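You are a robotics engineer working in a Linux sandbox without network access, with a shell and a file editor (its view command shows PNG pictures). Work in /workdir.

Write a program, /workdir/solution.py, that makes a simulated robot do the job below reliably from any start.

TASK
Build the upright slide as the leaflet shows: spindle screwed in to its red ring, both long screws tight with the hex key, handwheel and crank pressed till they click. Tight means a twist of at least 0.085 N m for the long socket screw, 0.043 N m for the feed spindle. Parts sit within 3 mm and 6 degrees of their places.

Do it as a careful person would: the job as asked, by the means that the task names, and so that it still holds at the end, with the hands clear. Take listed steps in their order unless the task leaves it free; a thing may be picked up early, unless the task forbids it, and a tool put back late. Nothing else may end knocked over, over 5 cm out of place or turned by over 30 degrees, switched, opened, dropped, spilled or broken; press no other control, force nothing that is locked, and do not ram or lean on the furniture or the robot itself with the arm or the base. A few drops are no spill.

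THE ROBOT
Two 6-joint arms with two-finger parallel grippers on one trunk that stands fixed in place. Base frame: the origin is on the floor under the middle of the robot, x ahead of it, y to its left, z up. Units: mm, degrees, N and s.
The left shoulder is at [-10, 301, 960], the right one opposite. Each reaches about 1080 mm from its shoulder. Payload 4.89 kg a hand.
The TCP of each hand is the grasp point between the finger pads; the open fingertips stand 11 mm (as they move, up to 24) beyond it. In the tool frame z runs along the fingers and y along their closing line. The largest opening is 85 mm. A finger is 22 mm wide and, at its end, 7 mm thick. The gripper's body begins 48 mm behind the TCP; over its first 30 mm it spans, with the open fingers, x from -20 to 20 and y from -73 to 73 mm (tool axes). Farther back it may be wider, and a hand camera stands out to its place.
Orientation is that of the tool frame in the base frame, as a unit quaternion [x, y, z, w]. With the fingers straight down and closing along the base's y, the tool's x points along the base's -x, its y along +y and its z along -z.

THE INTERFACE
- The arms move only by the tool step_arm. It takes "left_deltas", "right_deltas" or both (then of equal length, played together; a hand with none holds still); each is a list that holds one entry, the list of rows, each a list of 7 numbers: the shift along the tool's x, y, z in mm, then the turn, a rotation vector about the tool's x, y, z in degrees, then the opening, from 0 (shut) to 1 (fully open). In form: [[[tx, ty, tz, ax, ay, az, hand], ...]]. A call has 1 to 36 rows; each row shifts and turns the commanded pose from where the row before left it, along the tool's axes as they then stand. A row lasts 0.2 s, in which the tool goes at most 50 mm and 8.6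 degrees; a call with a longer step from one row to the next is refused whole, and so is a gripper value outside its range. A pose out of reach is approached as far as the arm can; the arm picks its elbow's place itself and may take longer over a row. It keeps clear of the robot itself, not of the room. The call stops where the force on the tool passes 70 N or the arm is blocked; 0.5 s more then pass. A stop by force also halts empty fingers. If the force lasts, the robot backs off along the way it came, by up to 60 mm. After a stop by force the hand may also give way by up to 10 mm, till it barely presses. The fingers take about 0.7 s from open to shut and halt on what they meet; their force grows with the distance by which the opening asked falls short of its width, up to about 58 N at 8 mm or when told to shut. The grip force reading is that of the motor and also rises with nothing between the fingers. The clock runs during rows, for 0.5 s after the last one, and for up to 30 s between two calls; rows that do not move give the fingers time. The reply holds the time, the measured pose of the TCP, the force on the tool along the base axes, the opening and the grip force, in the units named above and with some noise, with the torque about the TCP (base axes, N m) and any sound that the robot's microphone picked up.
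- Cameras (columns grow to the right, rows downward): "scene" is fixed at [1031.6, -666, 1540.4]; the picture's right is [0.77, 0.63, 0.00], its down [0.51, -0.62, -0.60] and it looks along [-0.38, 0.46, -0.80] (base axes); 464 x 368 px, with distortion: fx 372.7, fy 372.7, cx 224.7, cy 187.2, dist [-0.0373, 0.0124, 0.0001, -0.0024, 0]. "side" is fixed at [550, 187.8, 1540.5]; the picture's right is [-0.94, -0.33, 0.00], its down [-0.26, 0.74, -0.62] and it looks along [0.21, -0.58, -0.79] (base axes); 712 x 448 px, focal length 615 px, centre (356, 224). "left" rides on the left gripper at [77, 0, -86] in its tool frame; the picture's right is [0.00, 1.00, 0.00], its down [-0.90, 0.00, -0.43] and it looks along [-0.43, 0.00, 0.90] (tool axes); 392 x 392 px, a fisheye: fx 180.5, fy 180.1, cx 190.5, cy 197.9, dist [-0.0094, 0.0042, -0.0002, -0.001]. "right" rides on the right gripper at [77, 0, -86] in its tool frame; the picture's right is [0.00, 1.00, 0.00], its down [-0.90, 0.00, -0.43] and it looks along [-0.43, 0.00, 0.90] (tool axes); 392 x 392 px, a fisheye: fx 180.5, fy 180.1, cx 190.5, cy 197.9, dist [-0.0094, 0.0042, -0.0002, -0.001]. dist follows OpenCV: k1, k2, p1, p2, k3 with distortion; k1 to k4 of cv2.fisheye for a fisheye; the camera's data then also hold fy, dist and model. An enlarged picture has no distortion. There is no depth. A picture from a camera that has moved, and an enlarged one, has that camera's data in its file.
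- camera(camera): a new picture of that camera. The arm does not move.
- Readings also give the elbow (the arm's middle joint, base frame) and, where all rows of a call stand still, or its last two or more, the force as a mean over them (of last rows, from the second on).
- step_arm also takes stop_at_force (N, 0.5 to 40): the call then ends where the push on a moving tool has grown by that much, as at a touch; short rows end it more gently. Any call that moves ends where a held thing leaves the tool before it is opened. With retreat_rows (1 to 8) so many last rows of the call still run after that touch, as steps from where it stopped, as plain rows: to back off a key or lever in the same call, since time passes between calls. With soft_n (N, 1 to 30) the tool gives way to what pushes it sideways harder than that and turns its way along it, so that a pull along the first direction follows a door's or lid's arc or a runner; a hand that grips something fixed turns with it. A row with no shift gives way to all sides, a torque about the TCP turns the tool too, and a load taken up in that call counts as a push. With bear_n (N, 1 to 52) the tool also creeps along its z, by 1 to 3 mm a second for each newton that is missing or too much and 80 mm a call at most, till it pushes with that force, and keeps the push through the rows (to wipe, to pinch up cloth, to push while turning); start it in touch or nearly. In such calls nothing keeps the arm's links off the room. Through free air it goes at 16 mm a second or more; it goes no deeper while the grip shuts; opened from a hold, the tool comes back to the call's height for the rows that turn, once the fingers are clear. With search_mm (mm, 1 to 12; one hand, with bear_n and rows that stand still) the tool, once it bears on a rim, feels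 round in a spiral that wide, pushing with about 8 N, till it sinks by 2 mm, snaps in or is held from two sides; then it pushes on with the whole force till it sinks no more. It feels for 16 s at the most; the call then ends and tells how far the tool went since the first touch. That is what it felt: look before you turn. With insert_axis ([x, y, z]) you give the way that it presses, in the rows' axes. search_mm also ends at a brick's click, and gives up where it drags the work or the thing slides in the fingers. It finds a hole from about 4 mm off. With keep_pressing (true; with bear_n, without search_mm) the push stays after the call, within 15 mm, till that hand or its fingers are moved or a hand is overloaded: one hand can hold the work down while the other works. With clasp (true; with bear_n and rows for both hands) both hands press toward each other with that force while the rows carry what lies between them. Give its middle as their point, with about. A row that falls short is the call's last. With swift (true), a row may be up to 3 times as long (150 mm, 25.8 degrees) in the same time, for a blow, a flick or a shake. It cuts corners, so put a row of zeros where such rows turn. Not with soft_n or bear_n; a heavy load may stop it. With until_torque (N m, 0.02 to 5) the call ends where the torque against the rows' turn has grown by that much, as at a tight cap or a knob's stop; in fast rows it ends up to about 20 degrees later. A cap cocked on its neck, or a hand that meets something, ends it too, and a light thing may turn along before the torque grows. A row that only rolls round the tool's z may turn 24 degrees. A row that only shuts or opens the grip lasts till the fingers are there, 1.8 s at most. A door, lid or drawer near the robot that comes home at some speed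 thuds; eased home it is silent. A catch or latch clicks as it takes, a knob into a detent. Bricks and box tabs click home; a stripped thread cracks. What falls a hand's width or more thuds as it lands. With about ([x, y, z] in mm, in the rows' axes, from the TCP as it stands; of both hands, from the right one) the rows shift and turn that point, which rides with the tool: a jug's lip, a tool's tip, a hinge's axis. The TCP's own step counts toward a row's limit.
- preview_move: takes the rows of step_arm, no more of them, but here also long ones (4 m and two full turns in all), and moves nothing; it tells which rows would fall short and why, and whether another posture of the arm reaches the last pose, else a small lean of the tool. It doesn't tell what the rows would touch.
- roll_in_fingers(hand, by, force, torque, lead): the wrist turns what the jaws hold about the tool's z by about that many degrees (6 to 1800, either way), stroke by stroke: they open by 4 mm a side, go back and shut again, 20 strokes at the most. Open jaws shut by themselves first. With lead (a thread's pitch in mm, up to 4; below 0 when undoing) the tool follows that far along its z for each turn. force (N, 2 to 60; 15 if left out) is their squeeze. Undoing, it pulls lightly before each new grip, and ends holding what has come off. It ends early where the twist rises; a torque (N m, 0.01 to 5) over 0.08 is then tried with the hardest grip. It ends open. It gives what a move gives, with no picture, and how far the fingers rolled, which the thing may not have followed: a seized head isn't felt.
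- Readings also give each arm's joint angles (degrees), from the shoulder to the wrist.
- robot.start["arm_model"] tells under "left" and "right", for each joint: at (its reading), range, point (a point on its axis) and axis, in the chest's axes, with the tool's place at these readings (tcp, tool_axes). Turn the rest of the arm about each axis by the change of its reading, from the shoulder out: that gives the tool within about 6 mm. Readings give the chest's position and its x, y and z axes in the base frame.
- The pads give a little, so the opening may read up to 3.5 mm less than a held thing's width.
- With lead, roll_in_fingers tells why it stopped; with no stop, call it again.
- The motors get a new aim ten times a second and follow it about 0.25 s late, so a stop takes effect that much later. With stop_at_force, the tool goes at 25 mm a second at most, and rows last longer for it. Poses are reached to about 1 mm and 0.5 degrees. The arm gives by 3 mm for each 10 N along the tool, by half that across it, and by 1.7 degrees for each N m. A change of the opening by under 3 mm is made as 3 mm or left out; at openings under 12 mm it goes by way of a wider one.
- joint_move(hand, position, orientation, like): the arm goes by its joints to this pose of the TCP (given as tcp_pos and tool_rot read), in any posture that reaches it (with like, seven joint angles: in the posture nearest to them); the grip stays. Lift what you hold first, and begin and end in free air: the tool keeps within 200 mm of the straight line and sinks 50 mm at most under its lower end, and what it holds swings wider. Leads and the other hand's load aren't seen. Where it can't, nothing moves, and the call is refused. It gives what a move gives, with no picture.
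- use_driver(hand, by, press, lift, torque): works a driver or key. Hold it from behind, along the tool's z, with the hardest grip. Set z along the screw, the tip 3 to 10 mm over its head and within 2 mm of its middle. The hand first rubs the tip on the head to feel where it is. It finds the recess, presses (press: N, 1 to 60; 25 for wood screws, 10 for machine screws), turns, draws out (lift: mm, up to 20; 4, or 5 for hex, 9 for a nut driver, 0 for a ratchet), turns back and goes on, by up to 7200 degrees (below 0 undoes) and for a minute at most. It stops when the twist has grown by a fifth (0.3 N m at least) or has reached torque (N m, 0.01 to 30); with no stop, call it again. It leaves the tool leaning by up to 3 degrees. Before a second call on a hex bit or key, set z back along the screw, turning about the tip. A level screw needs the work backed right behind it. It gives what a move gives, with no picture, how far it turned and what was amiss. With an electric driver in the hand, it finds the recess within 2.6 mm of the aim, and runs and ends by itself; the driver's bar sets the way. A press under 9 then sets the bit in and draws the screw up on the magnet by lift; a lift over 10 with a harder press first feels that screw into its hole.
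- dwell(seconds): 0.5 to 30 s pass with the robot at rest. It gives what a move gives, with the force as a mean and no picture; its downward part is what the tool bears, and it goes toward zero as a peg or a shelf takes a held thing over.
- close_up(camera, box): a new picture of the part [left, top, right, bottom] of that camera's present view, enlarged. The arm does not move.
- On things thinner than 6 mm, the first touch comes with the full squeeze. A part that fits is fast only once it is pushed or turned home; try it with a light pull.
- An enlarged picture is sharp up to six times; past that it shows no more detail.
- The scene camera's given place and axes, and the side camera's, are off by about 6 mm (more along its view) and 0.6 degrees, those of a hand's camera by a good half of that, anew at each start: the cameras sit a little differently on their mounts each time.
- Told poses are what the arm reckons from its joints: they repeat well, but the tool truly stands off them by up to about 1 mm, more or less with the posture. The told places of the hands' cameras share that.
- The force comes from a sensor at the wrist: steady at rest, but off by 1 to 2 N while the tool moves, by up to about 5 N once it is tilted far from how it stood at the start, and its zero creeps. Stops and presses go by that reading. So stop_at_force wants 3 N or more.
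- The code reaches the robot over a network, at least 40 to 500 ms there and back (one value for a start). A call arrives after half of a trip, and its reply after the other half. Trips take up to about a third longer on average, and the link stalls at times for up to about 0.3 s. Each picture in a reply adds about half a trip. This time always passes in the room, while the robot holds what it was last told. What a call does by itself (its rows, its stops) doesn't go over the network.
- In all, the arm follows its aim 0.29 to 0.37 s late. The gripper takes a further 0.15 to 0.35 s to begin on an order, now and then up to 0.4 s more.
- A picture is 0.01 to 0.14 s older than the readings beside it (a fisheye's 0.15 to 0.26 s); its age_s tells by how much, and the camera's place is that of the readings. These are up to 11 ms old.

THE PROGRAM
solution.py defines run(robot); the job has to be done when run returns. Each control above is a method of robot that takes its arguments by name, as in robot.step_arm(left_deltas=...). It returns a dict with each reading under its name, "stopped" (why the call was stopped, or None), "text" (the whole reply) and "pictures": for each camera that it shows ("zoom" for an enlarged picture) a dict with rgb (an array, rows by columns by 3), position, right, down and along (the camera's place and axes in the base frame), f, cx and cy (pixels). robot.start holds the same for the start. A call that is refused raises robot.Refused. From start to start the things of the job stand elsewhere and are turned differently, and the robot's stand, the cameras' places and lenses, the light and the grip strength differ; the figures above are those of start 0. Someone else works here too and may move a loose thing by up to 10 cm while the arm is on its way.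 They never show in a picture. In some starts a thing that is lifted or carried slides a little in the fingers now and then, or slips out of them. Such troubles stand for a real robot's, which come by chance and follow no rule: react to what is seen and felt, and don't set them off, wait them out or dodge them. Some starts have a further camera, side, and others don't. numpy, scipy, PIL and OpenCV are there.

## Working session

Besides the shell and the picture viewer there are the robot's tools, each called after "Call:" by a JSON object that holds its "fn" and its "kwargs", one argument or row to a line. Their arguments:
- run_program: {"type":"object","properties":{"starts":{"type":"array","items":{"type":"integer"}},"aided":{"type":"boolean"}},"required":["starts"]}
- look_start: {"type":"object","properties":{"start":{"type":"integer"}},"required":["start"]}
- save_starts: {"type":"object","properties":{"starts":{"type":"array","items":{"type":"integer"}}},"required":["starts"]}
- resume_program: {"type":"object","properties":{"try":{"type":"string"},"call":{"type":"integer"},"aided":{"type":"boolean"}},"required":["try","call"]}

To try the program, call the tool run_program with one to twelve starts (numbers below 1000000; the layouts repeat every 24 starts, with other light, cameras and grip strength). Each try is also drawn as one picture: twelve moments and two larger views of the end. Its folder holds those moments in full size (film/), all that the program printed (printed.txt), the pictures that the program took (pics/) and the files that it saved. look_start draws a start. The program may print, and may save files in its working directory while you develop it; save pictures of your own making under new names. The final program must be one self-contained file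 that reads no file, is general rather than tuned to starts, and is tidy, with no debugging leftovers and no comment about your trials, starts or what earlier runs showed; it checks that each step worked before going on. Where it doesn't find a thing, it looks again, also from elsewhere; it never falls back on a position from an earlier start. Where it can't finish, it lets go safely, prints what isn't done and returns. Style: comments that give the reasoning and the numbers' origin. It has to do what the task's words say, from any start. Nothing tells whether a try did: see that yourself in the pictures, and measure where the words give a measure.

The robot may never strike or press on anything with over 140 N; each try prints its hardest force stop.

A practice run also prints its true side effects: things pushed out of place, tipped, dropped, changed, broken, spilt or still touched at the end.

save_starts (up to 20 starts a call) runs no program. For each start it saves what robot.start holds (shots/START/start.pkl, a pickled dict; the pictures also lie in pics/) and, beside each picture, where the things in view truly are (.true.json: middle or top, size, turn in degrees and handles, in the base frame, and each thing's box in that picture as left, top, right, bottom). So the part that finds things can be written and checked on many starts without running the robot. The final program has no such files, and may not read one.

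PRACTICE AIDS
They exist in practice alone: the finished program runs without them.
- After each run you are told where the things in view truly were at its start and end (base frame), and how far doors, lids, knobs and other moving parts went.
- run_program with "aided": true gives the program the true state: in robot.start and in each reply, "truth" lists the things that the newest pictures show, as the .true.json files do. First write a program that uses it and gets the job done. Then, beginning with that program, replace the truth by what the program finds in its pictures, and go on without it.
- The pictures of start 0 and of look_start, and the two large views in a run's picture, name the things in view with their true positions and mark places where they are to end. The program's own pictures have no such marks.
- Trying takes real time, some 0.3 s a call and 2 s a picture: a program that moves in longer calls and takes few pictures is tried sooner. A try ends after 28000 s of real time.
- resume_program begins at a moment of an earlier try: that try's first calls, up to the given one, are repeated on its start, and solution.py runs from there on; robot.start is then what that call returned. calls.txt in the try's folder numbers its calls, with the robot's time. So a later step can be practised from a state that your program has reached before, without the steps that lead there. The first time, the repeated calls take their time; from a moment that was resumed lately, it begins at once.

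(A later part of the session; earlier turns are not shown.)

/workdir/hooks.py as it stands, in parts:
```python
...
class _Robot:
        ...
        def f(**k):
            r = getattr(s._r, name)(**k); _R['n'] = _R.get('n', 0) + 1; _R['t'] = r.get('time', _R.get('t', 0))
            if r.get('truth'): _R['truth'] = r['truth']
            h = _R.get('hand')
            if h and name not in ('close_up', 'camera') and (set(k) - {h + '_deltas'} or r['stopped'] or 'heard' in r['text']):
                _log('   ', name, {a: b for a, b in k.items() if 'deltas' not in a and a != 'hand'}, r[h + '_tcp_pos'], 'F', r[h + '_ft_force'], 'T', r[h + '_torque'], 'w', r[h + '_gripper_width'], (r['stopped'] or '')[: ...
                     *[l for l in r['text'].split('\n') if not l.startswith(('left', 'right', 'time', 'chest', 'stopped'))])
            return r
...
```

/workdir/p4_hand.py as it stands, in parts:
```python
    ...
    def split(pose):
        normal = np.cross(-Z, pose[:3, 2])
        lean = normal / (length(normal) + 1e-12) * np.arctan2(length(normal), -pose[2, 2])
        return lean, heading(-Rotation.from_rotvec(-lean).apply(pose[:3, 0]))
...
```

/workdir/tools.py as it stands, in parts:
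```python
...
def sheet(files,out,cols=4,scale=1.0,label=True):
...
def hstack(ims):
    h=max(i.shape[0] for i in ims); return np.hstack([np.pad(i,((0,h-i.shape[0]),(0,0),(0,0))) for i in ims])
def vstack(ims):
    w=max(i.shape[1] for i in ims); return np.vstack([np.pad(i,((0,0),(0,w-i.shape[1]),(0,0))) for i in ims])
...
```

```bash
                picture = self.hand.look(points.mean(0), 90, 200, bearing=heading(-pose[:3, 1]), tilts=(35, 25, 45))
            except Setback:
                continue
            others = [thing for thing in self.bench.known if thing is not foot]
            points = points[in_sight(points, picture.eye, picture.blockers + others)]
            if len(points) > len(flanks) / 2:
                white, blue = (picture.likeness(colour, points).mean() for colour in (LABEL, FOOT_FLANK))
                if max(white, blue) > 0.3 and max(white, blue) > 3 * min(white, blue):
                    foot.pose = pose if white > blue else pose @ turn(Z, 180)
                    return
        raise Setback("the foot's label could not be made out")

    def track_foot(self, like=None):
        """Measures the foot afresh and moves all that is built with it."""
        foot = self.foot
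        picture = self.hand.look(foot.position + 22 * Z, 170, 250, like)
        found = match(picture.behind(self.bench.parts), foot, flat_play(foot.middle, 8, 5))
        pose = found.pose if found.quality > 0.6 else self.search_foot()
        motion = pose @ inverse(foot.pose)
        for part in self.built:
            part.pose = motion @ part.pose
        if found.quality <= 0.6:
            raise Setback("the foot was not where it had been")

    def search_foot(self):
        """The pose of a foot that has been pushed aside, which is taken to turn it but little."""
        pictures, was = self.overview(), self.foot.pose
        found = self.bench.recognise(pictures, "foot", [np.eye(4)], instead_of=self.built)
        if found is None:
            raise Setback("the foot is not to be found")
        self.bench.unsurveyed = False
        return found.pose if found.pose[:3, 0] @ was[:3, 0] > 0 else found.pose @ turn(Z, 180)

    def aim(self, marks, like):
        """The motion that takes these faces from where they should be to where they are seen."""
        expected = np.array([mark.position for mark in marks])
        middle = expected.mean(0)
        picture = self.hand.look(middle, 45 + length(expected[-1] - expected[0]), 140, like).behind(self.built)
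        found = [match(picture, mark, flat_play(mark.position, 4.5)) for mark in marks]
        if min(mark.quality for mark in found) < 0.5:
            raise Setback("the seat is not to be seen")
        seen = np.array([mark.pose[:3, 3] for mark in found])
        spin = wrapped(heading(seen[-1] - seen[0]) - heading(expected[-1] - expected[0]))
        return shift(seen.mean(0) - middle) @ turn(Z, spin, middle)


# ----------------------------------------------------------------------------------- handling

NUDGES = [(0, 0, 0)] + [0.8 * upright((0, 0, 0), angle)[:3, 0] for angle in (0, 120, 240, 60, 180, 300)]
HEIGHT_SLACK = 1.5  # felt heights repeat to 0.7 mm; every seat is entered by 2 mm or more
ANY_LEAN = (0, 15, -15, 25, -25, 35, -35, 45, -45, 55, -55)


class Handler(Lookout):
    """Picks parts up and puts them down."""

    def plan(self, part, places, lift):
        """A grasp with which the part can be taken up and fitted at one of the places, or None."""
        leans = (0, 10, -10) if part.pose[2, 2] > 0.9 else (20, -20, 35, -35, 45, -45)
        tried = []
        for grasp in grasps(self.hand, part, leans, GRIPS[part.name].ways[:1]):
            # Grasps that differ only by a round part's own spin fare alike at the places.
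            key = grasp.hold[:3, 2:] if len(places) > 2 else grasp.hold[:3]
            if not any(np.allclose(key, other, atol=0.05) for other in tried):
                tried.append(key)
                if best_placing(self.hand, part, grasp.hold, grasp.width, places, lift) is not None:
                    return grasp
        return None

    def fetch(self, part, places, lift):
        """Takes up a part such that it can be fitted at one of the places from `lift` above."""
        for _ in range(4):
            self.inspect(part)
            grasp = self.plan(part, places, lift)
            if grasp is not None:
                return self.pick(part, grasp)
            self.relocate(part, lambda: self.plan(part, places, lift))
        raise Setback(f"no way to take hold of the {part.name}")

    def pick(self, part, grasp):
        hand, lift = self.hand, RACK_DEPTH + 10 if self.bench.is_racked(part) else 18
        hover = shift(HOVER * Z) @ grasp.pose
        hand.travel(shift(15 * Z) @ hover if hand.posture(shift(15 * Z) @ hover) else hover)
        hand.set_fingers(grasp.opening)
        hand.settle(hover, within=0.5)
        if hand.lower(hand.pose[2, 3] - grasp.pose[2, 3], force=6, step=2.5):
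            short = hand.pose[2, 3] - grasp.pose[2, 3]
            hand.rise(1 if short < 2 else HOVER)
            if short >= 2:
                raise Setback(f"the fingers met something above the {part.name}")
        hand.set_fingers(0)
        if not -4 < hand.width - grasp.width < 2.5:
            hand.set_fingers(grasp.opening)
            hand.rise(HOVER)
            raise Setback(f"the fingers did not close on the {part.name}")
        # Closing has centred the part between the pads.
        hold = inverse(hand.pose) @ part.pose
        off_centre = (hold - grasp.hold)[1, 3]
        hand.held, hand.hold = part, shift(-off_centre * Y) @ hold
        hand.rise(lift, step=8)

    def free_places(self, part):
        """Poses on open mat and well in reach; near and roomy ones come first."""
        spots = carry(self.bench.frame, [[x, y, 0] for x in range(-40, 250, 25) for y in range(-440, 140, 25)])
        reach = length((spots - self.hand.shoulder)[:, :2])
        room = self.bench.room(spots, part) - np.sort(part.shape.high - part.shape.low)[1] / 2
        usable = (reach > 520) & (reach < 840) & (room > 12)
        cost = length(spots - part.middle) - 6 * np.minimum(room, 60) + 2 * np.maximum(reach - 760, 0)
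        pose = moved_to(part.pose, part.position - part.middle * [1, 1, 0])
        for spot in spots[usable][np.argsort(cost[usable])]:
            for spin in sorted(range(-150, 181, 30), key=abs):
                place = upright(spot * [1, 1, 0], spin) @ pose
                if self.bench.gap(part, place) > 10:
                    yield place

    def any_grasps(self, part):
        """A few grasps that will do for moving a part, the hand leaning as far as it must."""
        return [grasp for way in GRIPS[part.name].ways
                for grasp in itertools.islice(grasps(self.hand, part, ANY_LEAN, [way]), 4)]

    def relocate(self, part, suits=lambda: True):
        """Moves a part over the mat to a place where it `suits`, or makes room to take hold of it."""
        options = self.any_grasps(part)
        if not options or self.bench.is_racked(part):
            return self.make_room(part, suits if options else lambda: self.any_grasps(part))
        for place in itertools.islice(self.free_places(part), 600):
            for grasp in options:
                if best_placing(self.hand, part, grasp.hold, grasp.width, [place], HOVER) is not None:
                    if suppose(part, place, suits):
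                        self.pick(part, grasp)
                        return self.set_down([place])
                    break
        raise Setback(f"no better place for the {part.name}")

    def make_room(self, part, helps):
        """Turns the key's handle along its rack, or moves a neighbour, if that is what `helps`."""
        for other in sorted(self.bench.parts, key=lambda other: length(other.middle - part.middle)):
            if other is part or other in self.built:
                continue
            if not self.bench.is_racked(other):
                if suppose(other, shift(-500 * Z) @ other.pose, helps):
                    self.inspect(other)
                    return self.relocate(other, helps)
            elif other.name == "key":
                for spin in (90, 60, 120):
                    if suppose(other, self.bench.free_hole(other) @ turn(Z, spin), helps):
                        return self.rack(other, (spin, spin + 180))
        raise Setback(f"the {part.name} is out of reach")

    def placing(self, places, lift):
        hand = self.hand
        place = best_placing(hand, hand.held, hand.hold, hand.width, places, lift)
        if place is None:
            raise Setback(f"no room to put the {hand.held.name} in place")
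        return place

    def check_hold(self):
        """Measures the held part, against another background if it doesn't stand out."""
        hand = self.hand
        for spin in (None, 50, -100):
            if spin is not None:
                hand.travel(hand.raised(turn(Z, spin, hand.pose[:3, 3]) @ hand.pose, hand.pose[2, 3] + 20))
            if hand.measure_hold():
                return
        raise Setback(f"the {hand.held.name} is not to be made out in the fingers")

    def hover(self, place, height):
        """Brings the held part over a place, and measures it there: it may have slid on the way."""
        hand = self.hand
        for _ in range(3):
            before = hand.hold
            hand.travel(shift(height * Z) @ place @ inverse(hand.hold))
            self.check_hold()
            if length((hand.hold - before)[:3, 3]) < 2 and length(hand.held.position - place[:3, 3] - height * Z) < 4:
                return
        raise Setback(f"the {hand.held.name} does not stay put in the fingers")

    def lower_onto(self, place, entry, felt=True):
        """Lowers the held part to a place that it starts to enter `entry` higher.

        Where it is held up on the way, it is lifted a little and tried again slightly aside.
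        It is home when it is `felt` to rest at the right height.
        """
        hand, part = self.hand, self.hand.held
        self.hover(place, entry + 12)
        height = entry + 1
        for nudge in NUDGES:
            hand.settle(shift(nudge + (height + 2) * Z) @ place @ inverse(hand.hold), hand.hold[:3, 3])
            touched = hand.lower(height + 2 + felt * 3 * HEIGHT_SLACK, force=8, step=1.6, soft_n=3)
            height = part.position[2] - place[2, 3]
            if abs(height) < HEIGHT_SLACK and touched == felt:
                return
            if height < HEIGHT_SLACK:
                break
            if height > entry - HEIGHT_SLACK:
                # A blow on the rim may have turned the part between the pads.
                hand.rise(5)
                hand.measure_hold()
        hand.rise(entry + 12 - height)
        raise Setback(f"the {part.name} does not go home")

    def let_go(self, place):
        hand = self.hand
        part, hand.held = hand.held, None
        hand.set_fingers(min(hand.width + 2 * RELEASE_GAP + 1, FULL_OPENING))
        part.pose = place
        hand.back_off()

    def set_down(self, places):
        """Puts the held part on the mat, at the first of the places that has room for the hand."""
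        hand = self.hand
        place = next((place for place in places if best_placing(
            hand, hand.held, hand.hold, hand.width, [place], HOVER) is not None), None)
        if place is None:
            raise Setback(f"no room to put the {hand.held.name} down")
        hand.travel(shift(14 * Z) @ place @ inverse(hand.hold))
        hand.measure_hold()
        hand.settle(shift(10 * Z) @ place @ inverse(hand.hold), within=1)
        if not hand.lower(20, force=6, step=1.6):
            raise Setback("the mat was not felt")
        self.let_go(place)

    def rack(self, part, spins=EVERY_SPIN):
        """Stands a part in its hole in the rack."""
        hand, hole = self.hand, self.bench.free_hole(part)
        places = [hole @ turn(Z, spin) for spin in spins]
        if hand.held is not part:
            self.fetch(part, places, RACK_DEPTH + 12)
        place = self.placing(places, RACK_DEPTH + 12)
        mouth = Thing(RACK_MOUTHS[part.name], hole @ shift(RACK_DEPTH * Z))
        place = self.aim([mouth], place @ inverse(hand.hold)) @ place
        self.lower_onto(place, RACK_DEPTH)
        self.let_go(place)

    def put_away(self):
        """Frees the hand of what it holds."""
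        part = self.hand.held
        if part is None:
            return
        if part.name in RACK_HOLES:
            return self.rack(part)
        rest = upright(part.middle * [1, 1, 0] + self.bench.height * Z) @ resting(part.name, 90 * (part.name == "crank"))
        self.set_down(self.free_places(Thing(part.shape, rest)))

    def touch(self, point):
        """Rests the shut fingertips on a point; returns how much higher than that they stopped."""
        hand = self.hand
        hand.set_fingers(0)
        poses = [tool_pose(point + (tip_reach(0) + 10) * Z, yaw) for yaw in range(0, 360, 30)]
        obstacles = hand.obstacles()
        pose = max(poses, key=lambda pose: hand.clearance(shift(-8 * Z) @ pose, obstacles, enough=1.5)
                   - length(rotation_between(hand.pose, pose)) / 1000)
        hand.travel(pose)
        hand.settle(pose, within=0.5)
        if not hand.lower(15, force=5, step=1.2):
            hand.rise(15)
            raise Setback("nothing is felt where a part should be")
        return hand.pose[2, 3] - tip_reach(0) - point[2]


# ---------------------------------------------------------------------------------------- job

# Where a part goes on the foot: its x, the height of its underside when home and when it first
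# meets its seat, the faces to aim by with their x, and the ways it may be turned.
Seat = namedtuple("Seat", "kind x home entry marks spins", defaults=[EVERY_SPIN])
ON_SPINDLE = [(SPINDLE_TOP, 0)]
COLUMN_SEATS = [Seat("column", x, 12, 22, [(FOOT_HOLE, x)]) for x in BOTH_COLUMNS]
RING_SEATS = [Seat("buffer ring", x, 22, 112, [(COLUMN_TOP, x)]) for x in BOTH_COLUMNS]
TABLE_SEAT = Seat("table", 0, 30, 112, [(COLUMN_TOP, x) for x in BOTH_COLUMNS], [0])
SPINDLE_SEAT = Seat("spindle", 0, 70, 72, [(NUT_MOUTH, 0)])
THRUST_SEAT = Seat("thrust ring", 0, 104.5, 146, ON_SPINDLE)
PLATE_SEAT = Seat("head plate", 0, 108, 146, ON_SPINDLE, [0, 180])
SCREW_SEATS = [Seat("screw", x, 12, 124, [(PLATE_HOLE, x)]) for x in BOTH_COLUMNS]
COLLAR_SEAT = Seat("collar", 0, 124, 146, ON_SPINDLE)
WHEEL_SEAT = Seat("handwheel", 0, 138.2, 146, ON_SPINDLE, [0])
CRANK_SEAT = Seat("crank", CRANK_OFFSET, 146, 153, [(CRANK_HOLE, CRANK_OFFSET)])
RING_FALL = 24  # the palm would meet the column's top 18 mm before a buffer ring is down
# Threads: the way down to the stop, the pitch, and a twist of about twice what counts as tight.
SPINDLE_TRAVEL, SPINDLE_PITCH, SPINDLE_TWIST = 9.0, 1.5, 0.1
SCREW_TRAVEL, SCREW_PITCH, SCREW_TWIST, SOCKET_DEPTH = 6.0, 1.0, 0.15, 4.0
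PRESS_FORCES = (25, 38, 50)  # push fits take up to 45 N
ATTEMPTS = 6


class Job(Handler):
    """The steps of the leaflet."""

    def has_room(self):
        """Whether the hand can fit the table and turn the key where the foot stands."""
        hand, pose = self.hand, self.foot.pose
        obstacles = hand.obstacles(ignore=[self.foot])
        low = [pose @ tool_pose((0, -4, 73), yaw) for yaw in (0, 180)]
        high = [pose @ tool_pose((x, 0, 285), yaw) for x in BOTH_COLUMNS for yaw in range(0, 360, 60)]
        return (sum(hand.clearance(tool, obstacles, 20, enough=25) < 25 for tool in high) <= 2
                and any(hand.clearance(tool, obstacles, 44) > 5 for tool in low))

    def ready_foot(self):
        self.put_away()
        for _ in range(4):
            self.inspect(self.foot)
            if self.has_room():
                self.read_label(self.foot)
                self.built = [self.foot]
                return
            self.relocate(self.foot, self.has_room)
        raise Setback("no room round the foot")

    def bring(self, seat, fall=0):
        """Fetches a part and holds it on its seat, or `fall` above; returns its place."""
        hand, entry = self.hand, seat.entry - seat.home - fall

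        def places():
            return [self.foot.pose @ upright([seat.x, 0, seat.home + fall], spin) for spin in seat.spins]

        if hand.held is None or hand.held.name != seat.kind:
            self.put_away()
            self.fetch(next(part for part in self.named(seat.kind) if part not in self.built), places(), entry + 12)
        like = self.placing(places(), entry + 12) @ inverse(hand.hold)
        self.track_foot(like)
        marks = [Thing(shape, self.foot.pose @ shift([x, 0, seat.entry])) for shape, x in seat.marks]
        place = self.aim(marks, like) @ self.placing(places(), entry + 12)
        self.lower_onto(place, entry, felt=not fall)
        self.built.append(hand.held)
        return shift(-fall * Z) @ place

    def fit(self, seat, fall=0):
        self.let_go(self.bring(seat, fall))

    def screw_in_spindle(self):
        """Rolls the spindle in by hand until its red ring stops it, and feels that it is down."""
        hand, spindle = self.hand, self.built[-1]
        if hand.held is not spindle:
            self.track_foot()
            self.close_round(spindle)
        hand.held = None
        for _ in range(5):
            stopped = hand.call("roll_in_fingers", hand=hand.name, by=1800, force=20,
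                                torque=SPINDLE_TWIST, lead=SPINDLE_PITCH)
            if stopped:
                break
        hand.opening = hand.width
        hand.back_off()
        spindle.pose = self.foot.pose @ shift((SPINDLE_SEAT.home - SPINDLE_TRAVEL) * Z)
        proud = self.touch(carry(spindle.pose, spindle.shape.high * Z))
        hand.rise(15)
        if not stopped or "twist" not in stopped or proud > HEIGHT_SLACK:
            spindle.pose = shift(max(proud, 0) * Z) @ spindle.pose
            raise Setback("the spindle is not down to its ring")

    def close_round(self, part):
        """Puts the open fingers round a fitted part."""
        hand = self.hand
        grasp = next(grasps(hand, part, [0], GRIPS[part.name].ways), None)
        if grasp is None:
            raise Setback(f"no room for the fingers round the {part.name}")
        hand.travel(shift(HOVER * Z) @ grasp.pose)
        hand.set_fingers(grasp.opening)
        hand.settle(shift(HOVER * Z) @ grasp.pose)
        if hand.lower(HOVER, force=6, step=2.5):
            hand.rise(HOVER)
            raise Setback(f"the fingers met something above the {part.name}")

    def tighten(self, seat):
        """Drives a screw with the key until the twist rises with the head down on the plate."""
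        hand, key = self.hand, self.named("key")[0]
        screw = min(self.named("screw"), key=lambda screw: length(screw.position - carry(self.foot.pose, seat.x * X)))

        def places():
            return [upright(carry(screw.pose, screw.shape.high * Z), spin) for spin in EVERY_SPIN]

        if hand.held is not key:
            self.put_away()
            self.fetch(key, places(), 12)
        like = self.placing(places(), 12) @ inverse(hand.hold)
        self.track_foot(like)
        screw.pose = self.aim([Thing(SCREW_HEAD, places()[0])], like) @ screw.pose
        bottom = self.foot.position[2] + seat.home - SCREW_TRAVEL
        for _ in range(6):
            place = self.placing(places(), 12)
            self.hover(place, 10)
            hand.settle(shift(5 * Z) @ place @ inverse(hand.hold), hand.hold[:3, 3])
            stopped = hand.call("use_driver", hand=hand.name, by=3000, press=10, lift=5, torque=SCREW_TWIST)
            proud = key.position[2] + SOCKET_DEPTH - screw.shape.high[2] - bottom
            turned = re.search(r"turned: (-?[\d.]+)", hand.reply["text"])
            sunk = float(turned[1]) / 360 * SCREW_PITCH if turned else 0
            screw.pose = shift(-np.clip(sunk, 0, screw.position[2] - bottom) * Z) @ screw.pose
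            hand.rise(10 + places()[0][2, 3] - key.position[2], step=4)
            if stopped and "twist" in stopped and abs(proud) < HEIGHT_SLACK:
                return
        raise Setback("the screw does not come tight")

    def return_key(self):
        key = self.named("key")[0]
        askew = length(rotation_between(key.pose, self.bench.free_hole(key)))
        if self.hand.held is key or not self.bench.is_racked(key) or askew > 15:
            self.rack(key, [0])

    def press(self):
        """Presses the part last fitted with shut fingertips, harder and harder until it clicks."""
        hand, part = self.hand, self.built[-1]
        self.touch(carry(part.pose, part.shape.high * Z))
        hand.sounds.clear()
        for force in PRESS_FORCES:
            hand.play([np.zeros(6)] * 10, bear_n=force)
            if hand.sounds:
                break
        hand.back_off()
        if not hand.sounds:
            raise Setback(f"the {part.name} did not click")
        part.pose = shift(-1.2 * Z) @ part.pose

    def clear_hands(self):
        self.put_away()
        self.hand.travel(self.hand.raised(self.hand.pose, self.bench.height + 300))

    def steps(self):
        do = functools.partial
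        return [("finding the bench", self.find_bench),
                ("setting out the foot", self.ready_foot),
                *[("fitting a column", do(self.fit, seat)) for seat in COLUMN_SEATS],
                *[("fitting a buffer ring", do(self.fit, seat, RING_FALL)) for seat in RING_SEATS],
                ("fitting the table", do(self.fit, TABLE_SEAT)),
                ("starting the spindle", do(self.bring, SPINDLE_SEAT)),
                ("screwing the spindle in", self.screw_in_spindle),
                ("fitting the thrust ring", do(self.fit, THRUST_SEAT)),
                ("fitting the head plate", do(self.fit, PLATE_SEAT)),
                *[("putting a screw in", do(self.fit, seat)) for seat in SCREW_SEATS],
                *[("tightening a screw", do(self.tighten, seat)) for seat in SCREW_SEATS],
                ("putting the key back", self.return_key),
                ("fitting the collar", do(self.fit, COLLAR_SEAT)),
                ("fitting the handwheel", do(self.fit, WHEEL_SEAT)),
                ("pressing the handwheel home", self.press),
                ("fitting the crank", do(self.fit, CRANK_SEAT)),
                ("pressing the crank home", self.press),
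                ("leaving the key as it stood", self.return_key),
                ("clearing the hands", self.clear_hands)]

    def attempt(self, step):
        """Tries a step until it works; False if it never does."""
        for _ in range(ATTEMPTS):
            try:
                if self.lost:
                    self.survey()
                step()
                return True
            except Setback as trouble:
                print(f"  setback: {trouble}")
                self.setbacks += 1
                if isinstance(trouble, Dropped):
                    self.lose(trouble.part)
        return False


def run(robot):
    job = Job(robot)
    steps = job.steps()
    for number, (name, step) in enumerate(steps):
        if not job.attempt(step):
            print("Not done:", "; ".join(name for name, _ in steps[number:]))
            return
    print("The upright slide is built.")
EOF
python3 - <<'EOF'
def sub(f,a,b,n=1):
    s=open(f).read(); assert s.count(a)>=1,(f,a); open(f,'w').write(s.replace(a,b) if n==0 else s.replace(a,b,n))
import os; os.chdir('/workdir')
sub('p1_shapes.py','import itertools\n','import itertools\nimport re\n')
sub('p1_shapes.py','def in_sight(points','''def suppose(thing, pose, question):
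    """The answer to a question if the thing were at this pose."""
    was, thing.pose = thing.pose, pose
    try:
        return question()
    finally:
        thing.pose = was


def in_sight(points''')
sub('p3_bench.py','''        self.fixtures = [Thing(shape, frame @ pose) for shape, pose in FIXTURES]
''','''        self.fixtures = [Thing(shape, frame @ pose) for shape, pose in FIXTURES]
        self.parts = [Thing(SHAPES[kind], hole, kind) for kind in RACK_HOLES for hole in self.holes(kind)]
''')
sub('p3_bench.py','''
    def fill_racks(self):
        self.parts = [Thing(SHAPES[kind], hole, kind) for kind in RACK_HOLES for hole in self.holes(kind)]
''','')
sub('p3_bench.py','def room(self, spots, beside=None):','def room(self, spots, ignore=()):')
sub('p3_bench.py','for other in self.known[1:] if other is not beside]','for other in self.known[1:] if other not in ignore]')
sub('p6_job.py','self.bench.room(spots, part)','self.bench.room(spots, [part])')
sub('p3_bench.py','def recognise(self, pictures, kind, rests):','def recognise(self, pictures, kind, rests, instead_of=()):')
sub('p3_bench.py','self.room(thing.middle) > 3','self.room(thing.middle, instead_of) > 3')
sub('p3_bench.py','''            found = match_lying(picture.behind(self.known), thing, 7, 12, either_way=True)
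''','''            picture = picture.behind(other for other in self.known if other not in instead_of)
            found = match_lying(picture, thing, 7, 12, either_way=True)
''')
sub('p4_hand.py','''    def lower(self, distance''','''    def back_off(self):
        """Draws the open fingers off what they held: back along them, or else straight up."""
        goal = self.pose @ shift(-28 * Z)
        if self.posture(goal):
            self.line(goal, step=10)
        else:
            self.rise(28, step=10)

    def lower(self, distance''')
sub('p4_hand.py','''    def look(self, point, field, distance=160.0, like=None, bearing=None, tilts=(0, 8, 16, 24, 32, 40)):
        """Pictures a spot from as nearly straight above as the arm allows.
''','''    def look(self, point, field, *arguments, **options):
        """Goes to a view of a spot and takes an enlarged picture that is `field` wide there."""
        pose = self.view(point, field, *arguments, **options)
        if pose is None:
            raise Setback("no place from which to look")
        self.travel(pose)
        return self.snap(around(point, field))

    def view(self, point, field, distance=160.0, like=None, bearing=None, tilts=(0, 8, 16, 24, 32, 40)):
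        """The tool's pose for seeing a spot from as nearly straight above as the arm allows, or None.
''')
sub('p4_hand.py','''                    and self.clearance(pose, obstacles, load=load) >= ROUTE_MARGIN - 2):
                legs = self.route(self.pose, pose)
                if legs is not None:
                    self.travel(pose, legs)
                    return self.snap(around(point, field))
        raise Setback("no place from which to look")
''','''                    and self.clearance(pose, obstacles, load=load) >= ROUTE_MARGIN - 2
                    and self.route(self.pose, pose) is not None):
                return pose
        return None
''')
sub('p4_hand.py','''    def travel(self, goal, legs=None, step=40.0):
        """Goes to a pose by a clear way and comes to rest."""
        legs = legs or self.route(self.pose, goal)
''','''    def travel(self, goal, step=40.0):
        """Goes to a pose by a clear way and comes to rest."""
        legs = self.route(self.pose, goal)
''')
sub('p4_hand.py','''            if self.clearance(pose, self.obstacles(), enough=50) >= 50:
                legs = self.route(self.pose, pose)
                if legs is not None:
                    return self.travel(pose, legs)
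''','''            if self.clearance(pose, self.obstacles(), enough=50) >= 50 and self.route(self.pose, pose) is not None:
                return self.travel(pose)
''')
sub('hooks.py',"""_wrap(Job, 'plan', lambda s, a, r: (a[0].name, r and (_p(r.pose), r.opening)))
_wrap(Job, 'pick', lambda s, a, r: (s.hand.width, _p(s.hand.hold)))
_wrap(Job, 'survey', lambda s, a, r: [(p.name, p.middle.round()) for p in s.bench.parts if p not in s.racked and p not in s.built])
_wrap(Job, 'lower_onto', lambda s, a, r: (r, 'miss', s.hand.held.position - a[0][:3, 3]))
""","""_wrap(Job, 'pick', lambda s, a, r: (a[0].name, _p(a[1].pose), a[1].opening, 'w', s.hand.width, 'hold', _p(s.hand.hold)))
_wrap(Job, 'survey', lambda s, a, r: [(p.name, p.middle.round().tolist()) for p in s.bench.parts if not s.bench.is_racked(p) and p not in s.built])
_wrap(Job, 'lower_onto', lambda s, a, r: ('miss', s.hand.held.position - a[0][:3, 3]))
_wrap(Job, 'touch'); _wrap(Job, 'relocate', lambda s, a, r: (a[0].name, a[0].middle))
_wrap(Job, 'attempt', lambda s, a, r: ('=======', getattr(a[0], 'func', a[0]).__name__, [x[:2] for x in getattr(a[0], 'args', ())[:1]], r))
""")
sub('hooks.py',"_wrap(Job, 'has_room') if 0 else None\n","")
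EOF
cat > plan_test.py <<'EOF'
"""plans all grasps offline from the true places"""
from dv import *
np.set_printoptions(precision=0,suppress=True)
names={'slide foot':'foot','red buffer ring':'buffer ring','slide table':'table','thrust ring':'thrust ring','head plate':'head plate','graduated collar':'collar','slide handwheel':'handwheel','crank handle':'crank'}
class R: pass
def setpose(h,T): h.reply=dict(h.reply); h.reply[h.name+'_tcp_pos']=T[:3,3]; h.reply[h.name+'_tool_rot']=Rotation.from_matrix(T[:3,:3]).as_quat()
def world(n):
    r=R(); r.start=pickle.load(open(f'shots/{n}/start.pkl','rb')); j=Job(r); o,ex,ey=rackframe(n); j.bench.set_frame(upright(o,heading(ex))); j.bench.unsurveyed=False
    mid=carry(j.bench.frame,[*(MAT_LOW+MAT_HIGH)/2,0]); j.hand=min(j.hands,key=lambda h:length(h.shoulder-mid))
    for h in j.hands: h.travel=(lambda h:lambda goal,step=0:setpose(h,goal))(h)
    j.hand.other.park()
    for t in truth(n):
        if t['name'] in names:
            k=names[t['name']]; j.bench.parts.append(Thing(SHAPES[k],upright([*t['centre'][:2],740],t['yaw']+{'crank':-90,'foot':180}.get(k,0))@resting(k,90*(k=='crank')),k))
    return j
if __name__=='__main__':
  for n in (map(int,sys.argv[1:]) if sys.argv[1:] else range(24)):
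    j=world(n); out=[]; t0=time.time(); foot=j.foot; h=j.hand
    def lean(g): return round(np.degrees(np.arccos(-g.pose[2,2])))
    def pick(part,g): j.last=(part,g)
    def set_down(places):
        part,g=j.last; out.append(f'move {part.name} lean {lean(g)} w{g.width} by {length(places[0][:3,3]-part.position):.0f}'); part.pose=places[0]
    def rack(key,spins): out.append(f'turn key {spins[0]}'); key.pose=j.bench.free_hole(key)@turn(Z,spins[0])
    j.pick=pick; j.set_down=set_down; j.rack=rack; j.inspect=j.read_label=lambda p:None
    try: j.ready_foot()
    except Setback as e: out.append(f'!!! {e}'); j.built=[foot]
    for seat in [*COLUMN_SEATS,*RING_SEATS,TABLE_SEAT,SPINDLE_SEAT,THRUST_SEAT,PLATE_SEAT,*SCREW_SEATS,Seat('key',-24,136,136,[]),COLLAR_SEAT,WHEEL_SEAT,CRANK_SEAT]:
        part=[p for p in j.named(seat.kind) if p not in j.built][0]; fall=RING_FALL*(seat.kind=='buffer ring')
        places=[foot.pose@upright([seat.x,0,seat.home+fall],s) for s in seat.spins]; lift=seat.entry-seat.home-fall+12
        try:
            j.fetch(part,places,lift); g=j.last[1]
            if lean(g) not in (0,20): out.append(f'{part.name} lean {lean(g)}')
            p=best_placing(h,part,g.hold,g.width,places,lift)
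        except Setback as e: out.append(f'!!! {e}'); p=places[0]
        if seat.kind=='key': part.pose=j.bench.free_hole(part); continue
        part.pose=shift(-(fall+{'spindle':9,'screw':6,'handwheel':1.2}.get(seat.kind,0))*Z)@p
        j.built.append(part)
    print(n,h.name,*out,f'{time.time()-t0:.0f}s',sep=' | ',flush=True)
EOF
./build.sh hooks.py && (OMP_NUM_THREADS=1 nohup python3 plan_test.py > tmp/plan.txt 2>&1 &) ; sleep 100; cat tmp/plan.txt
```

```text
0 | right | 3s
1 | right | move table lean 15 w34 by 51 | 2s
2 | right | thrust ring lean 10 | move crank lean 15 w13 by 107 | 2s
3 | right | head plate lean 10 | turn key 120 | 3s
4 | right | move buffer ring lean 25 w24 by 227 | 2s
5 | right | move thrust ring lean 25 w20 by 326 | move crank lean 0 w36 by 227 | 4s
6 | right | buffer ring lean 10 | thrust ring lean 10 | move collar lean 15 w26 by 5 | collar lean 10 | 3s
7 | right | move foot lean 0 w76 by 34 | thrust ring lean 10 | 2s
8 | right | move buffer ring lean 45 w24 by 287 | move table lean 15 w76 by 317 | table lean 10 | 2s
9 | right | !!! no better place for the foot | buffer ring lean 10 | screw lean 10 | screw lean 10 | key lean 10 | move crank lean 25 w13 by 148 | 4s
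10 | left | move crank lean 0 w13 by 34 | 3s
11 | right | move foot lean 0 w76 by 78 | move buffer ring lean 25 w24 by 341 | buffer ring lean 10 | move head plate lean 0 w76 by 51 | move collar lean 25 w26 by 225 | 4s
12 | right | move foot lean 0 w76 by 198 | move buffer ring lean 45 w24 by 235 | !!! the thrust ring is out of reach | head plate lean 10 | move crank lean 0 w13 by 213 | 14s
13 | right | 2s
14 | right | 2s
15 | right | move foot lean 0 w76 by 79 | turn key 90 | thrust ring lean 10 | move crank lean 55 w13 by 292 | 6s
16 | right | move crank lean 0 w13 by 86 | 2s
17 | right | thrust ring lean 10 | head plate lean 10 | move crank lean 0 w13 by 47 | 2s
18 | right | move table lean 45 w76 by 309 | move head plate lean 25 w76 by 55 | head plate lean 10 | collar lean 10 | !!! the crank is out of reach | 3s
19 | right | move head plate lean 25 w32 by 44 | head plate lean 10 | move crank lean 25 w13 by 237 | 5s
20 | left | 2s
21 | right | move foot lean 0 w76 by 31 | turn key 90 | move crank lean 0 w13 by 104 | 11s
22 | right | move crank lean 0 w13 by 167 | 2s
23 | right | move head plate lean 35 w32 by 4 | head plate lean 10 | move crank lean 0 w13 by 229 | 3s
```

Call:
{"fn": "run_program", "kwargs": {
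  "starts": [0,20],
  "aided": true
}}

```text
start 0: the program crashed; ended at 98 s after 55 calls; force stops 0; side effects: slide column a is still touched; picture: runs/023_start0/film.png
truly, at the start (base frame, mm): slide foot middle [836.0, -300.0, 751.0], turned 58.0 degrees; guide column middle [685.0, -190.0, 794.0], turned -90.0 degrees; red buffer ring middle [665.0, -272.0, 744.0], turned 32.0 degrees; guide column middle [730.0, -190.0, 794.0], turned -90.0 degrees; red buffer ring middle [836.0, -531.0, 744.0], turned -68.0 degrees; slide table middle [633.0, -77.0, 761.0], turned -90.0 degrees; thrust ring middle [671.0, -317.0, 743.0], turned 68.0 degrees; head plate middle [703.0, -364.0, 748.0], turned -175.0 degrees; graduated collar middle [652.0, -508.0, 746.0], turned -6.0 degrees; long socket screw middle [684.0, -122.0, 806.0], turned -90.0 degrees; long socket screw middle [720.0, -122.0, 806.0], turned -90.0 degrees; feed spindle middle [775.0, -190.0, 786.0], turned -90.0 degrees; slide handwheel middle [710.0, -440.0, 748.0], turned 87.0 degrees; crank handle middle [613.0, -183.0, 746.0], turned 57.0 degrees; stepped shaft middle [680.0, -10.0, 774.0], turned -90.0 degrees; short shaft middle [715.0, -10.0, 767.0], turned -90.0 degrees
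truly, at the end (base frame, mm): slide foot middle [836.0, -300.0, 751.0], turned 58.0 degrees; guide column middle [848.0, -281.0, 825.0], turned -107.0 degrees; red buffer ring middle [665.0, -272.0, 744.0], turned 32.0 degrees; guide column middle [730.0, -190.0, 794.0], turned -90.0 degrees; red buffer ring middle [836.0, -531.0, 744.0], turned -68.0 degrees; slide table middle [633.0, -77.0, 761.0], turned -90.0 degrees; thrust ring middle [671.0, -317.0, 743.0], turned 68.0 degrees; head plate middle [703.0, -364.0, 748.0], turned -175.0 degrees; graduated collar middle [652.0, -508.0, 746.0], turned -6.0 degrees; long socket screw middle [684.0, -122.0, 806.0], turned -90.0 degrees; long socket screw middle [720.0, -122.0, 806.0], turned -90.0 degrees; feed spindle middle [775.0, -190.0, 786.0], turned -90.0 degrees; slide handwheel middle [710.0, -440.0, 748.0], turned 87.0 degrees; crank handle middle [613.0, -183.0, 746.0], turned 57.0 degrees; blue hex key middle [776.0, -122.0, 797.0], turned -90.0 degrees; leaflet middle [1089.0, -281.0, 873.0], turned -89.0 degrees
Traceback (most recent call last):
  File "solution.py", line 1813, in run
    try: _run(_Robot(robot))
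         ~~~~^^^^^^^^^^^^^^^
  File "solution.py", line 1736, in run
    if not job.attempt(step):
           ~~~~~~~~~~~^^^^^^
  File "solution.py", line 1797, in new
    try: r = old(s, *a, **k)
             ~~~^^^^^^^^^^^^
  File "solution.py", line 1722, in attempt
    step()
    ~~~~^^
  File "solution.py", line 1605, in fit
    self.let_go(self.bring(seat, fall))
                ~~~~~~~~~~^^^^^^^^^^^^
  File "solution.py", line 1600, in bring
    self.lower_onto(place, entry, felt=not fall)
    ~~~~~~~~~~~~~~~^^^^^^^^^^^^^^^^^^^^^^^^^^^^^
  File "solution.py", line 1797, in new
    try: r = old(s, *a, **k)
             ~~~^^^^^^^^^^^^
  File "solution.py", line 1463, in lower_onto
    self.hover(place, entry + 12)
    ~~~~~~~~~~^^^^^^^^^^^^^^^^^^^
  File "solution.py", line 1451, in hover
    self.check_hold()
    ~~~~~~~~~~~~~~~^^
  File "solution.py", line 1441, in check_hold
    if hand.measure_hold():
       ~~~~~~~~~~~~~~~~~^^
  File "solution.py", line 1797, in new
    try: r = old(s, *a, **k)
             ~~~^^^^^^^^^^^^
  File "solution.py", line 1008, in measure_hold
    plays = [Play(z, 1.5, spot)] * (part.name not in ROUND_PARTS or self.hold[2, 2] > -0.9)
            ~~~~~~~~~~~~~~~~~~~~~^~~~~~~~~~~~~~~~~~~~~~~~~~~~~~~~~~~~~~~~~~~~~~~~~~~~~~~~~~
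TypeError: can't multiply sequence by non-int of type 'numpy.bool'

start 20: the program crashed; ended at 103 s after 56 calls; force stops 0; side effects: slide column a is still touched; picture: runs/023_start20/film.png
truly, at the start (base frame, mm): slide foot middle [777.0, 396.0, 751.0], turned -115.0 degrees; guide column middle [513.0, 456.0, 794.0], turned -45.0 degrees; red buffer ring middle [461.0, 417.0, 744.0], turned -91.0 degrees; guide column middle [545.0, 488.0, 794.0], turned -45.0 degrees; red buffer ring middle [804.0, 264.0, 744.0], turned 146.0 degrees; slide table middle [636.0, 384.0, 761.0], turned -137.0 degrees; thrust ring middle [536.0, 644.0, 743.0], turned 148.0 degrees; head plate middle [713.0, 217.0, 748.0], turned -35.0 degrees; graduated collar middle [847.0, 327.0, 746.0], turned 134.0 degrees; long socket screw middle [464.0, 503.0, 806.0], turned -45.0 degrees; long socket screw middle [489.0, 529.0, 806.0], turned -45.0 degrees; feed spindle middle [576.0, 520.0, 786.0], turned -45.0 degrees; slide handwheel middle [556.0, 416.0, 748.0], turned 63.0 degrees; crank handle middle [624.0, 681.0, 746.0], turned 26.0 degrees; blue hex key middle [529.0, 568.0, 797.0], turned -45.0 degrees; black shaft middle [431.0, 629.0, 777.0], turned -45.0 degrees
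truly, at the end (base frame, mm): slide foot middle [777.0, 396.0, 751.0], turned -115.0 degrees; guide column middle [788.0, 418.0, 824.0], turned 65.0 degrees; red buffer ring middle [461.0, 417.0, 744.0], turned -91.0 degrees; guide column middle [545.0, 488.0, 794.0], turned -45.0 degrees; red buffer ring middle [804.0, 264.0, 744.0], turned 146.0 degrees; slide table middle [636.0, 384.0, 761.0], turned -137.0 degrees; thrust ring middle [536.0, 644.0, 743.0], turned 148.0 degrees; head plate middle [713.0, 217.0, 748.0], turned -35.0 degrees; graduated collar middle [847.0, 327.0, 746.0], turned 134.0 degrees; long socket screw middle [464.0, 503.0, 806.0], turned -45.0 degrees; long socket screw middle [489.0, 529.0, 806.0], turned -45.0 degrees; feed spindle middle [576.0, 520.0, 786.0], turned -45.0 degrees; slide handwheel middle [556.0, 416.0, 748.0], turned 63.0 degrees; crank handle middle [624.0, 681.0, 746.0], turned 26.0 degrees; leaflet middle [889.0, 580.0, 873.0], turned -39.0 degrees; blue hex key middle [529.0, 568.0, 797.0], turned -45.0 degrees
truly, parts that move: door turns from 0 (shut) to 100 (open) degrees: 0 at the start, 0 to 0 on the way, 0 at the end
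Traceback (most recent call last):
  File "solution.py", line 1813, in run
    try: _run(_Robot(robot))
         ~~~~^^^^^^^^^^^^^^^
  File "solution.py", line 1736, in run
    if not job.attempt(step):
           ~~~~~~~~~~~^^^^^^
  File "solution.py", line 1797, in new
    try: r = old(s, *a, **k)
             ~~~^^^^^^^^^^^^
  File "solution.py", line 1722, in attempt
    step()
    ~~~~^^
  File "solution.py", line 1605, in fit
    self.let_go(self.bring(seat, fall))
                ~~~~~~~~~~^^^^^^^^^^^^
  File "solution.py", line 1600, in bring
    self.lower_onto(place, entry, felt=not fall)
    ~~~~~~~~~~~~~~~^^^^^^^^^^^^^^^^^^^^^^^^^^^^^
  File "solution.py", line 1797, in new
    try: r = old(s, *a, **k)
             ~~~^^^^^^^^^^^^
  File "solution.py", line 1463, in lower_onto
    self.hover(place, entry + 12)
    ~~~~~~~~~~^^^^^^^^^^^^^^^^^^^
  File "solution.py", line 1451, in hover
    self.check_hold()
    ~~~~~~~~~~~~~~~^^
  File "solution.py", line 1441, in check_hold
    if hand.measure_hold():
       ~~~~~~~~~~~~~~~~~^^
  File "solution.py", line 1797, in new
    try: r = old(s, *a, **k)
             ~~~^^^^^^^^^^^^
  File "solution.py", line 1008, in measure_hold
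    plays = [Play(z, 1.5, spot)] * (part.name not in ROUND_PARTS or self.hold[2, 2] > -0.9)
            ~~~~~~~~~~~~~~~~~~~~~^~~~~~~~~~~~~~~~~~~~~~~~~~~~~~~~~~~~~~~~~~~~~~~~~~~~~~~~~~
TypeError: can't multiply sequence by non-int of type 'numpy.bool'
```

```bash
cd /workdir && cut -c1-260 runs/023_start0/log.txt | head -50; cut -c1-260 runs/023_start20/log.txt | grep -v " look " | head -30; cat > sheet.py <<'EOF'
import sys,glob,cv2,numpy as np
d=sys.argv[1]; sel=sys.argv[2:]
fs=sorted(glob.glob(f'runs/{d}/m*.jpg'))
if sel:
    ids=[]
    for s in sel: ids+=list(range(int(s.split('-')[0]),int(s.split('-')[-1])+1))
    fs=[f for f in fs if int(f[-7:-4]) in ids]
S=380 if len(fs)<=12 else 300; C=4 if len(fs)<=12 else 5
if len(fs)<=4: S=600; C=2
ims=[cv2.resize(cv2.imread(f),(S,S),interpolation=cv2.INTER_AREA) for f in fs]
while len(ims)%C: ims.append(np.zeros((S,S,3),np.uint8))
cv2.imwrite('tmp/sheet.png',np.vstack([np.hstack(ims[i:i+C]) for i in range(0,len(ims),C)]))
EOF
python3 sheet.py 023_start0
```

```text
[  11.1|  4] look tilt 0 dist 270 f 315 cpu 0.3
[  11.1|  4]   match1 fit_racks face q0.87 [ 0.13  2.38  0.02 -4.16] [ 682.45 -190.08  735.84] 
[  13.6|  6] look tilt 0 dist 170 f 673 cpu 0.1
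[  15.9|  8] look tilt 0 dist 260 f 832 cpu 0.1
[  18.1| 10] look tilt 22 dist 189 f 972 cpu 0.1
[  20.4| 12] look tilt 22 dist 190 f 615 cpu 0.1
[  22.7| 14] look tilt 28 dist 170 f 561 cpu 0.1
[  25.4| 16] look tilt 35 dist 171 f 858 cpu 0.1
[  29.9| 18] look tilt 0 dist 170 f 690 cpu 0.1
[  36.6| 20] look tilt 0 dist 170 f 635 cpu 0.1
[  36.6| 20] calibrate (array([ 0.77, -1.77, -6.67]), array([-0.23, -0.13, -0.01]), np.float64(738.164038879904)) cpu 2.0
[  36.6| 20]   match2 fit_racks face q0.94 [-0.1   2.32  0.18] [ 684.72 -189.82  738.16] 
[  36.6| 20] attempt ('=======', 'find_bench', [], True) cpu 3.4
[  55.7| 33] survey [('foot', [835.0, -300.0, 749.0]), ('table', [632.0, -77.0, 759.0]), ('handwheel', [710.0, -439.0, 746.0]), ('head plate', [703.0, -364.0, 746.0]), ('collar', [652.0, -507.0, 744.0]), ('crank', [619.0, -186.0, 744.0]), ('thrust ring', [670.
[  67.7| 35] look tilt 0 dist 229 f 585 cpu 0.1
[  67.7| 35]   match3 inspect foot q0.99 [-0.17 -0.08  0.27] [ 834.86 -300.18  738.16] truth slide foot [1.14 0.18 1.84] tilt 0
[  71.6| 37] look tilt 35 dist 200 f 579 cpu 0.1
[  71.6| 37] read_label -122.50705633559679 cpu 0.1
[  71.6| 37] attempt ('=======', 'ready_foot', [], True) cpu 10.4
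[  73.8| 39] look tilt 0 dist 160 f 827 cpu 0.1
[  73.8| 39]   match4 inspect column q0.88 [0.09 0.08] [ 684.72 -189.82  742.16] truth guide column [ 0.22 -0.11  1.84] tilt 0
[  84.3| 44]     step_arm {'stop_at_force': 6} [685.0, -190.2, 846.3] F [0.3, 0.2, 0.8] T [-0.04, 0.04, 0.01] w 28.1 
[  87.9| 46] pick ('column', '[ 684.86 -189.98  846.29] z[-0.  0. -1.] yaw 20', 28, 'w', 13.3, 'hold', '[ -0.13   0.   104.14] z[ 0.  0. -1.] yaw -70') cpu 0.0
[  93.2| 50] look tilt 0 dist 250 f 410 cpu 0.4
[  93.2| 50]   match5 track_foot foot q1.00 [ 0.07 -0.13  0.13] [ 834.74 -300.05  738.16] truth slide foot [1.26 0.05 1.84] tilt 0
[  95.1| 52] look tilt 0 dist 230 f 827 cpu 0.1
[  95.1| 52]   match6 aim face q0.91 [ 0.38 -0.25] [ 847.99 -280.05  760.16] 
[  98.2| 55] Traceback (most recent call last):
  File "solution.py", line 1813, in run
    try: _run(_Robot(robot))
         ~~~~^^^^^^^^^^^^^^^
  File "solution.py", line 1736, in run
    if not job.attempt(step):
           ~~~~~~~~~~~^^^^^^
  File "solution.py", line 1797, in new
    try: r = old(s, *a, **k)
             ~~~^^^^^^^^^^^^
  File "solution.py", line 1722, in attempt
    step()
    ~~~~^^
  File "solution.py", line 1605, in fit
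    self.let_go(self.bring(seat, fall))
                ~~~~~~~~~~^^^^^^^^^^^^
  File "solution.py", line 1600, in bring
    self.lower_onto(place, entry, felt=not fall)
    ~~~~~~~~~~~~~~~^^^^^^^^^^^^^^^^^^^^^^^^^^^^^
  File "solution.py", line 1797, in new
    try: r = old(s, *a, **k)
             ~~~^^^^^^^^^^^^
  File "solution.py", line 1463, in lower_onto
[   8.7|  4]   match1 fit_racks face q0.94 [ 0.23  2.6  -0.39 -1.42] [509.9  456.08 738.58] 
[  37.0| 20] calibrate (array([ 0.69,  2.78, -1.22]), array([-0.35, -0.14,  0.12]), np.float64(739.6691538347707)) cpu 2.0
[  37.0| 20]   match2 fit_racks face q0.94 [-0.12  3.26  0.01] [513.04 456.11 739.67] 
[  37.0| 20] attempt ('=======', 'find_bench', [], True) cpu 3.5
[  55.8| 33] survey [('foot', [777.0, 397.0, 751.0]), ('table', [636.0, 384.0, 761.0]), ('handwheel', [556.0, 416.0, 748.0]), ('head plate', [713.0, 217.0, 748.0]), ('collar', [848.0, 327.0, 746.0]), ('crank', [624.0, 682.0, 746.0]), ('thrust ring', [658.0, 36
[  67.1| 35]   match3 inspect foot q0.99 [-0.14 -0.01  0.04] [777.11 397.13 739.67] truth slide foot [-0.11 -1.13  0.33] tilt 0
[  70.1| 37] read_label -114.65187925263356 cpu 0.1
[  70.1| 37] attempt ('=======', 'ready_foot', [], True) cpu 9.9
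[  72.8| 39]   match4 inspect column q0.85 [-0.31  0.05] [513.04 456.11 743.67] truth guide column [-0.08 -0.37  0.33] tilt 0
[  87.5| 46]     step_arm {'stop_at_force': 6} [513.4, 457.0, 847.7] F [0.5, -0.2, 0.0] T [0.02, 0.06, 0.0] w 28.1 
[  91.2| 48] pick ('column', '[513.12 456.66 847.79] z[-0.   -0.01 -1.  ] yaw -100', 28, 'w', 14.0, 'hold', '[ -0.2    0.   104.03] z[-0.  0. -1.] yaw 125') cpu 0.0
[  96.8| 51]   match5 track_foot foot q1.00 [-0.12  0.01 -0.65] [777.12 396.48 739.67] truth slide foot [-0.12 -0.48  0.33] tilt 0
[  98.9| 53]   match6 aim face q0.88 [0.3  0.25] [787.48 418.53 761.67] 
[ 102.2| 56] Traceback (most recent call last):
  File "solution.py", line 1813, in run
    try: _run(_Robot(robot))
         ~~~~^^^^^^^^^^^^^^^
  File "solution.py", line 1736, in run
    if not job.attempt(step):
           ~~~~~~~~~~~^^^^^^
  File "solution.py", line 1797, in new
    try: r = old(s, *a, **k)
             ~~~^^^^^^^^^^^^
  File "solution.py", line 1722, in attempt
    step()
    ~~~~^^
  File "solution.py", line 1605, in fit
    self.let_go(self.bring(seat, fall))
                ~~~~~~~~~~^^^^^^^^^^^^
  File "solution.py", line 1600, in bring
```

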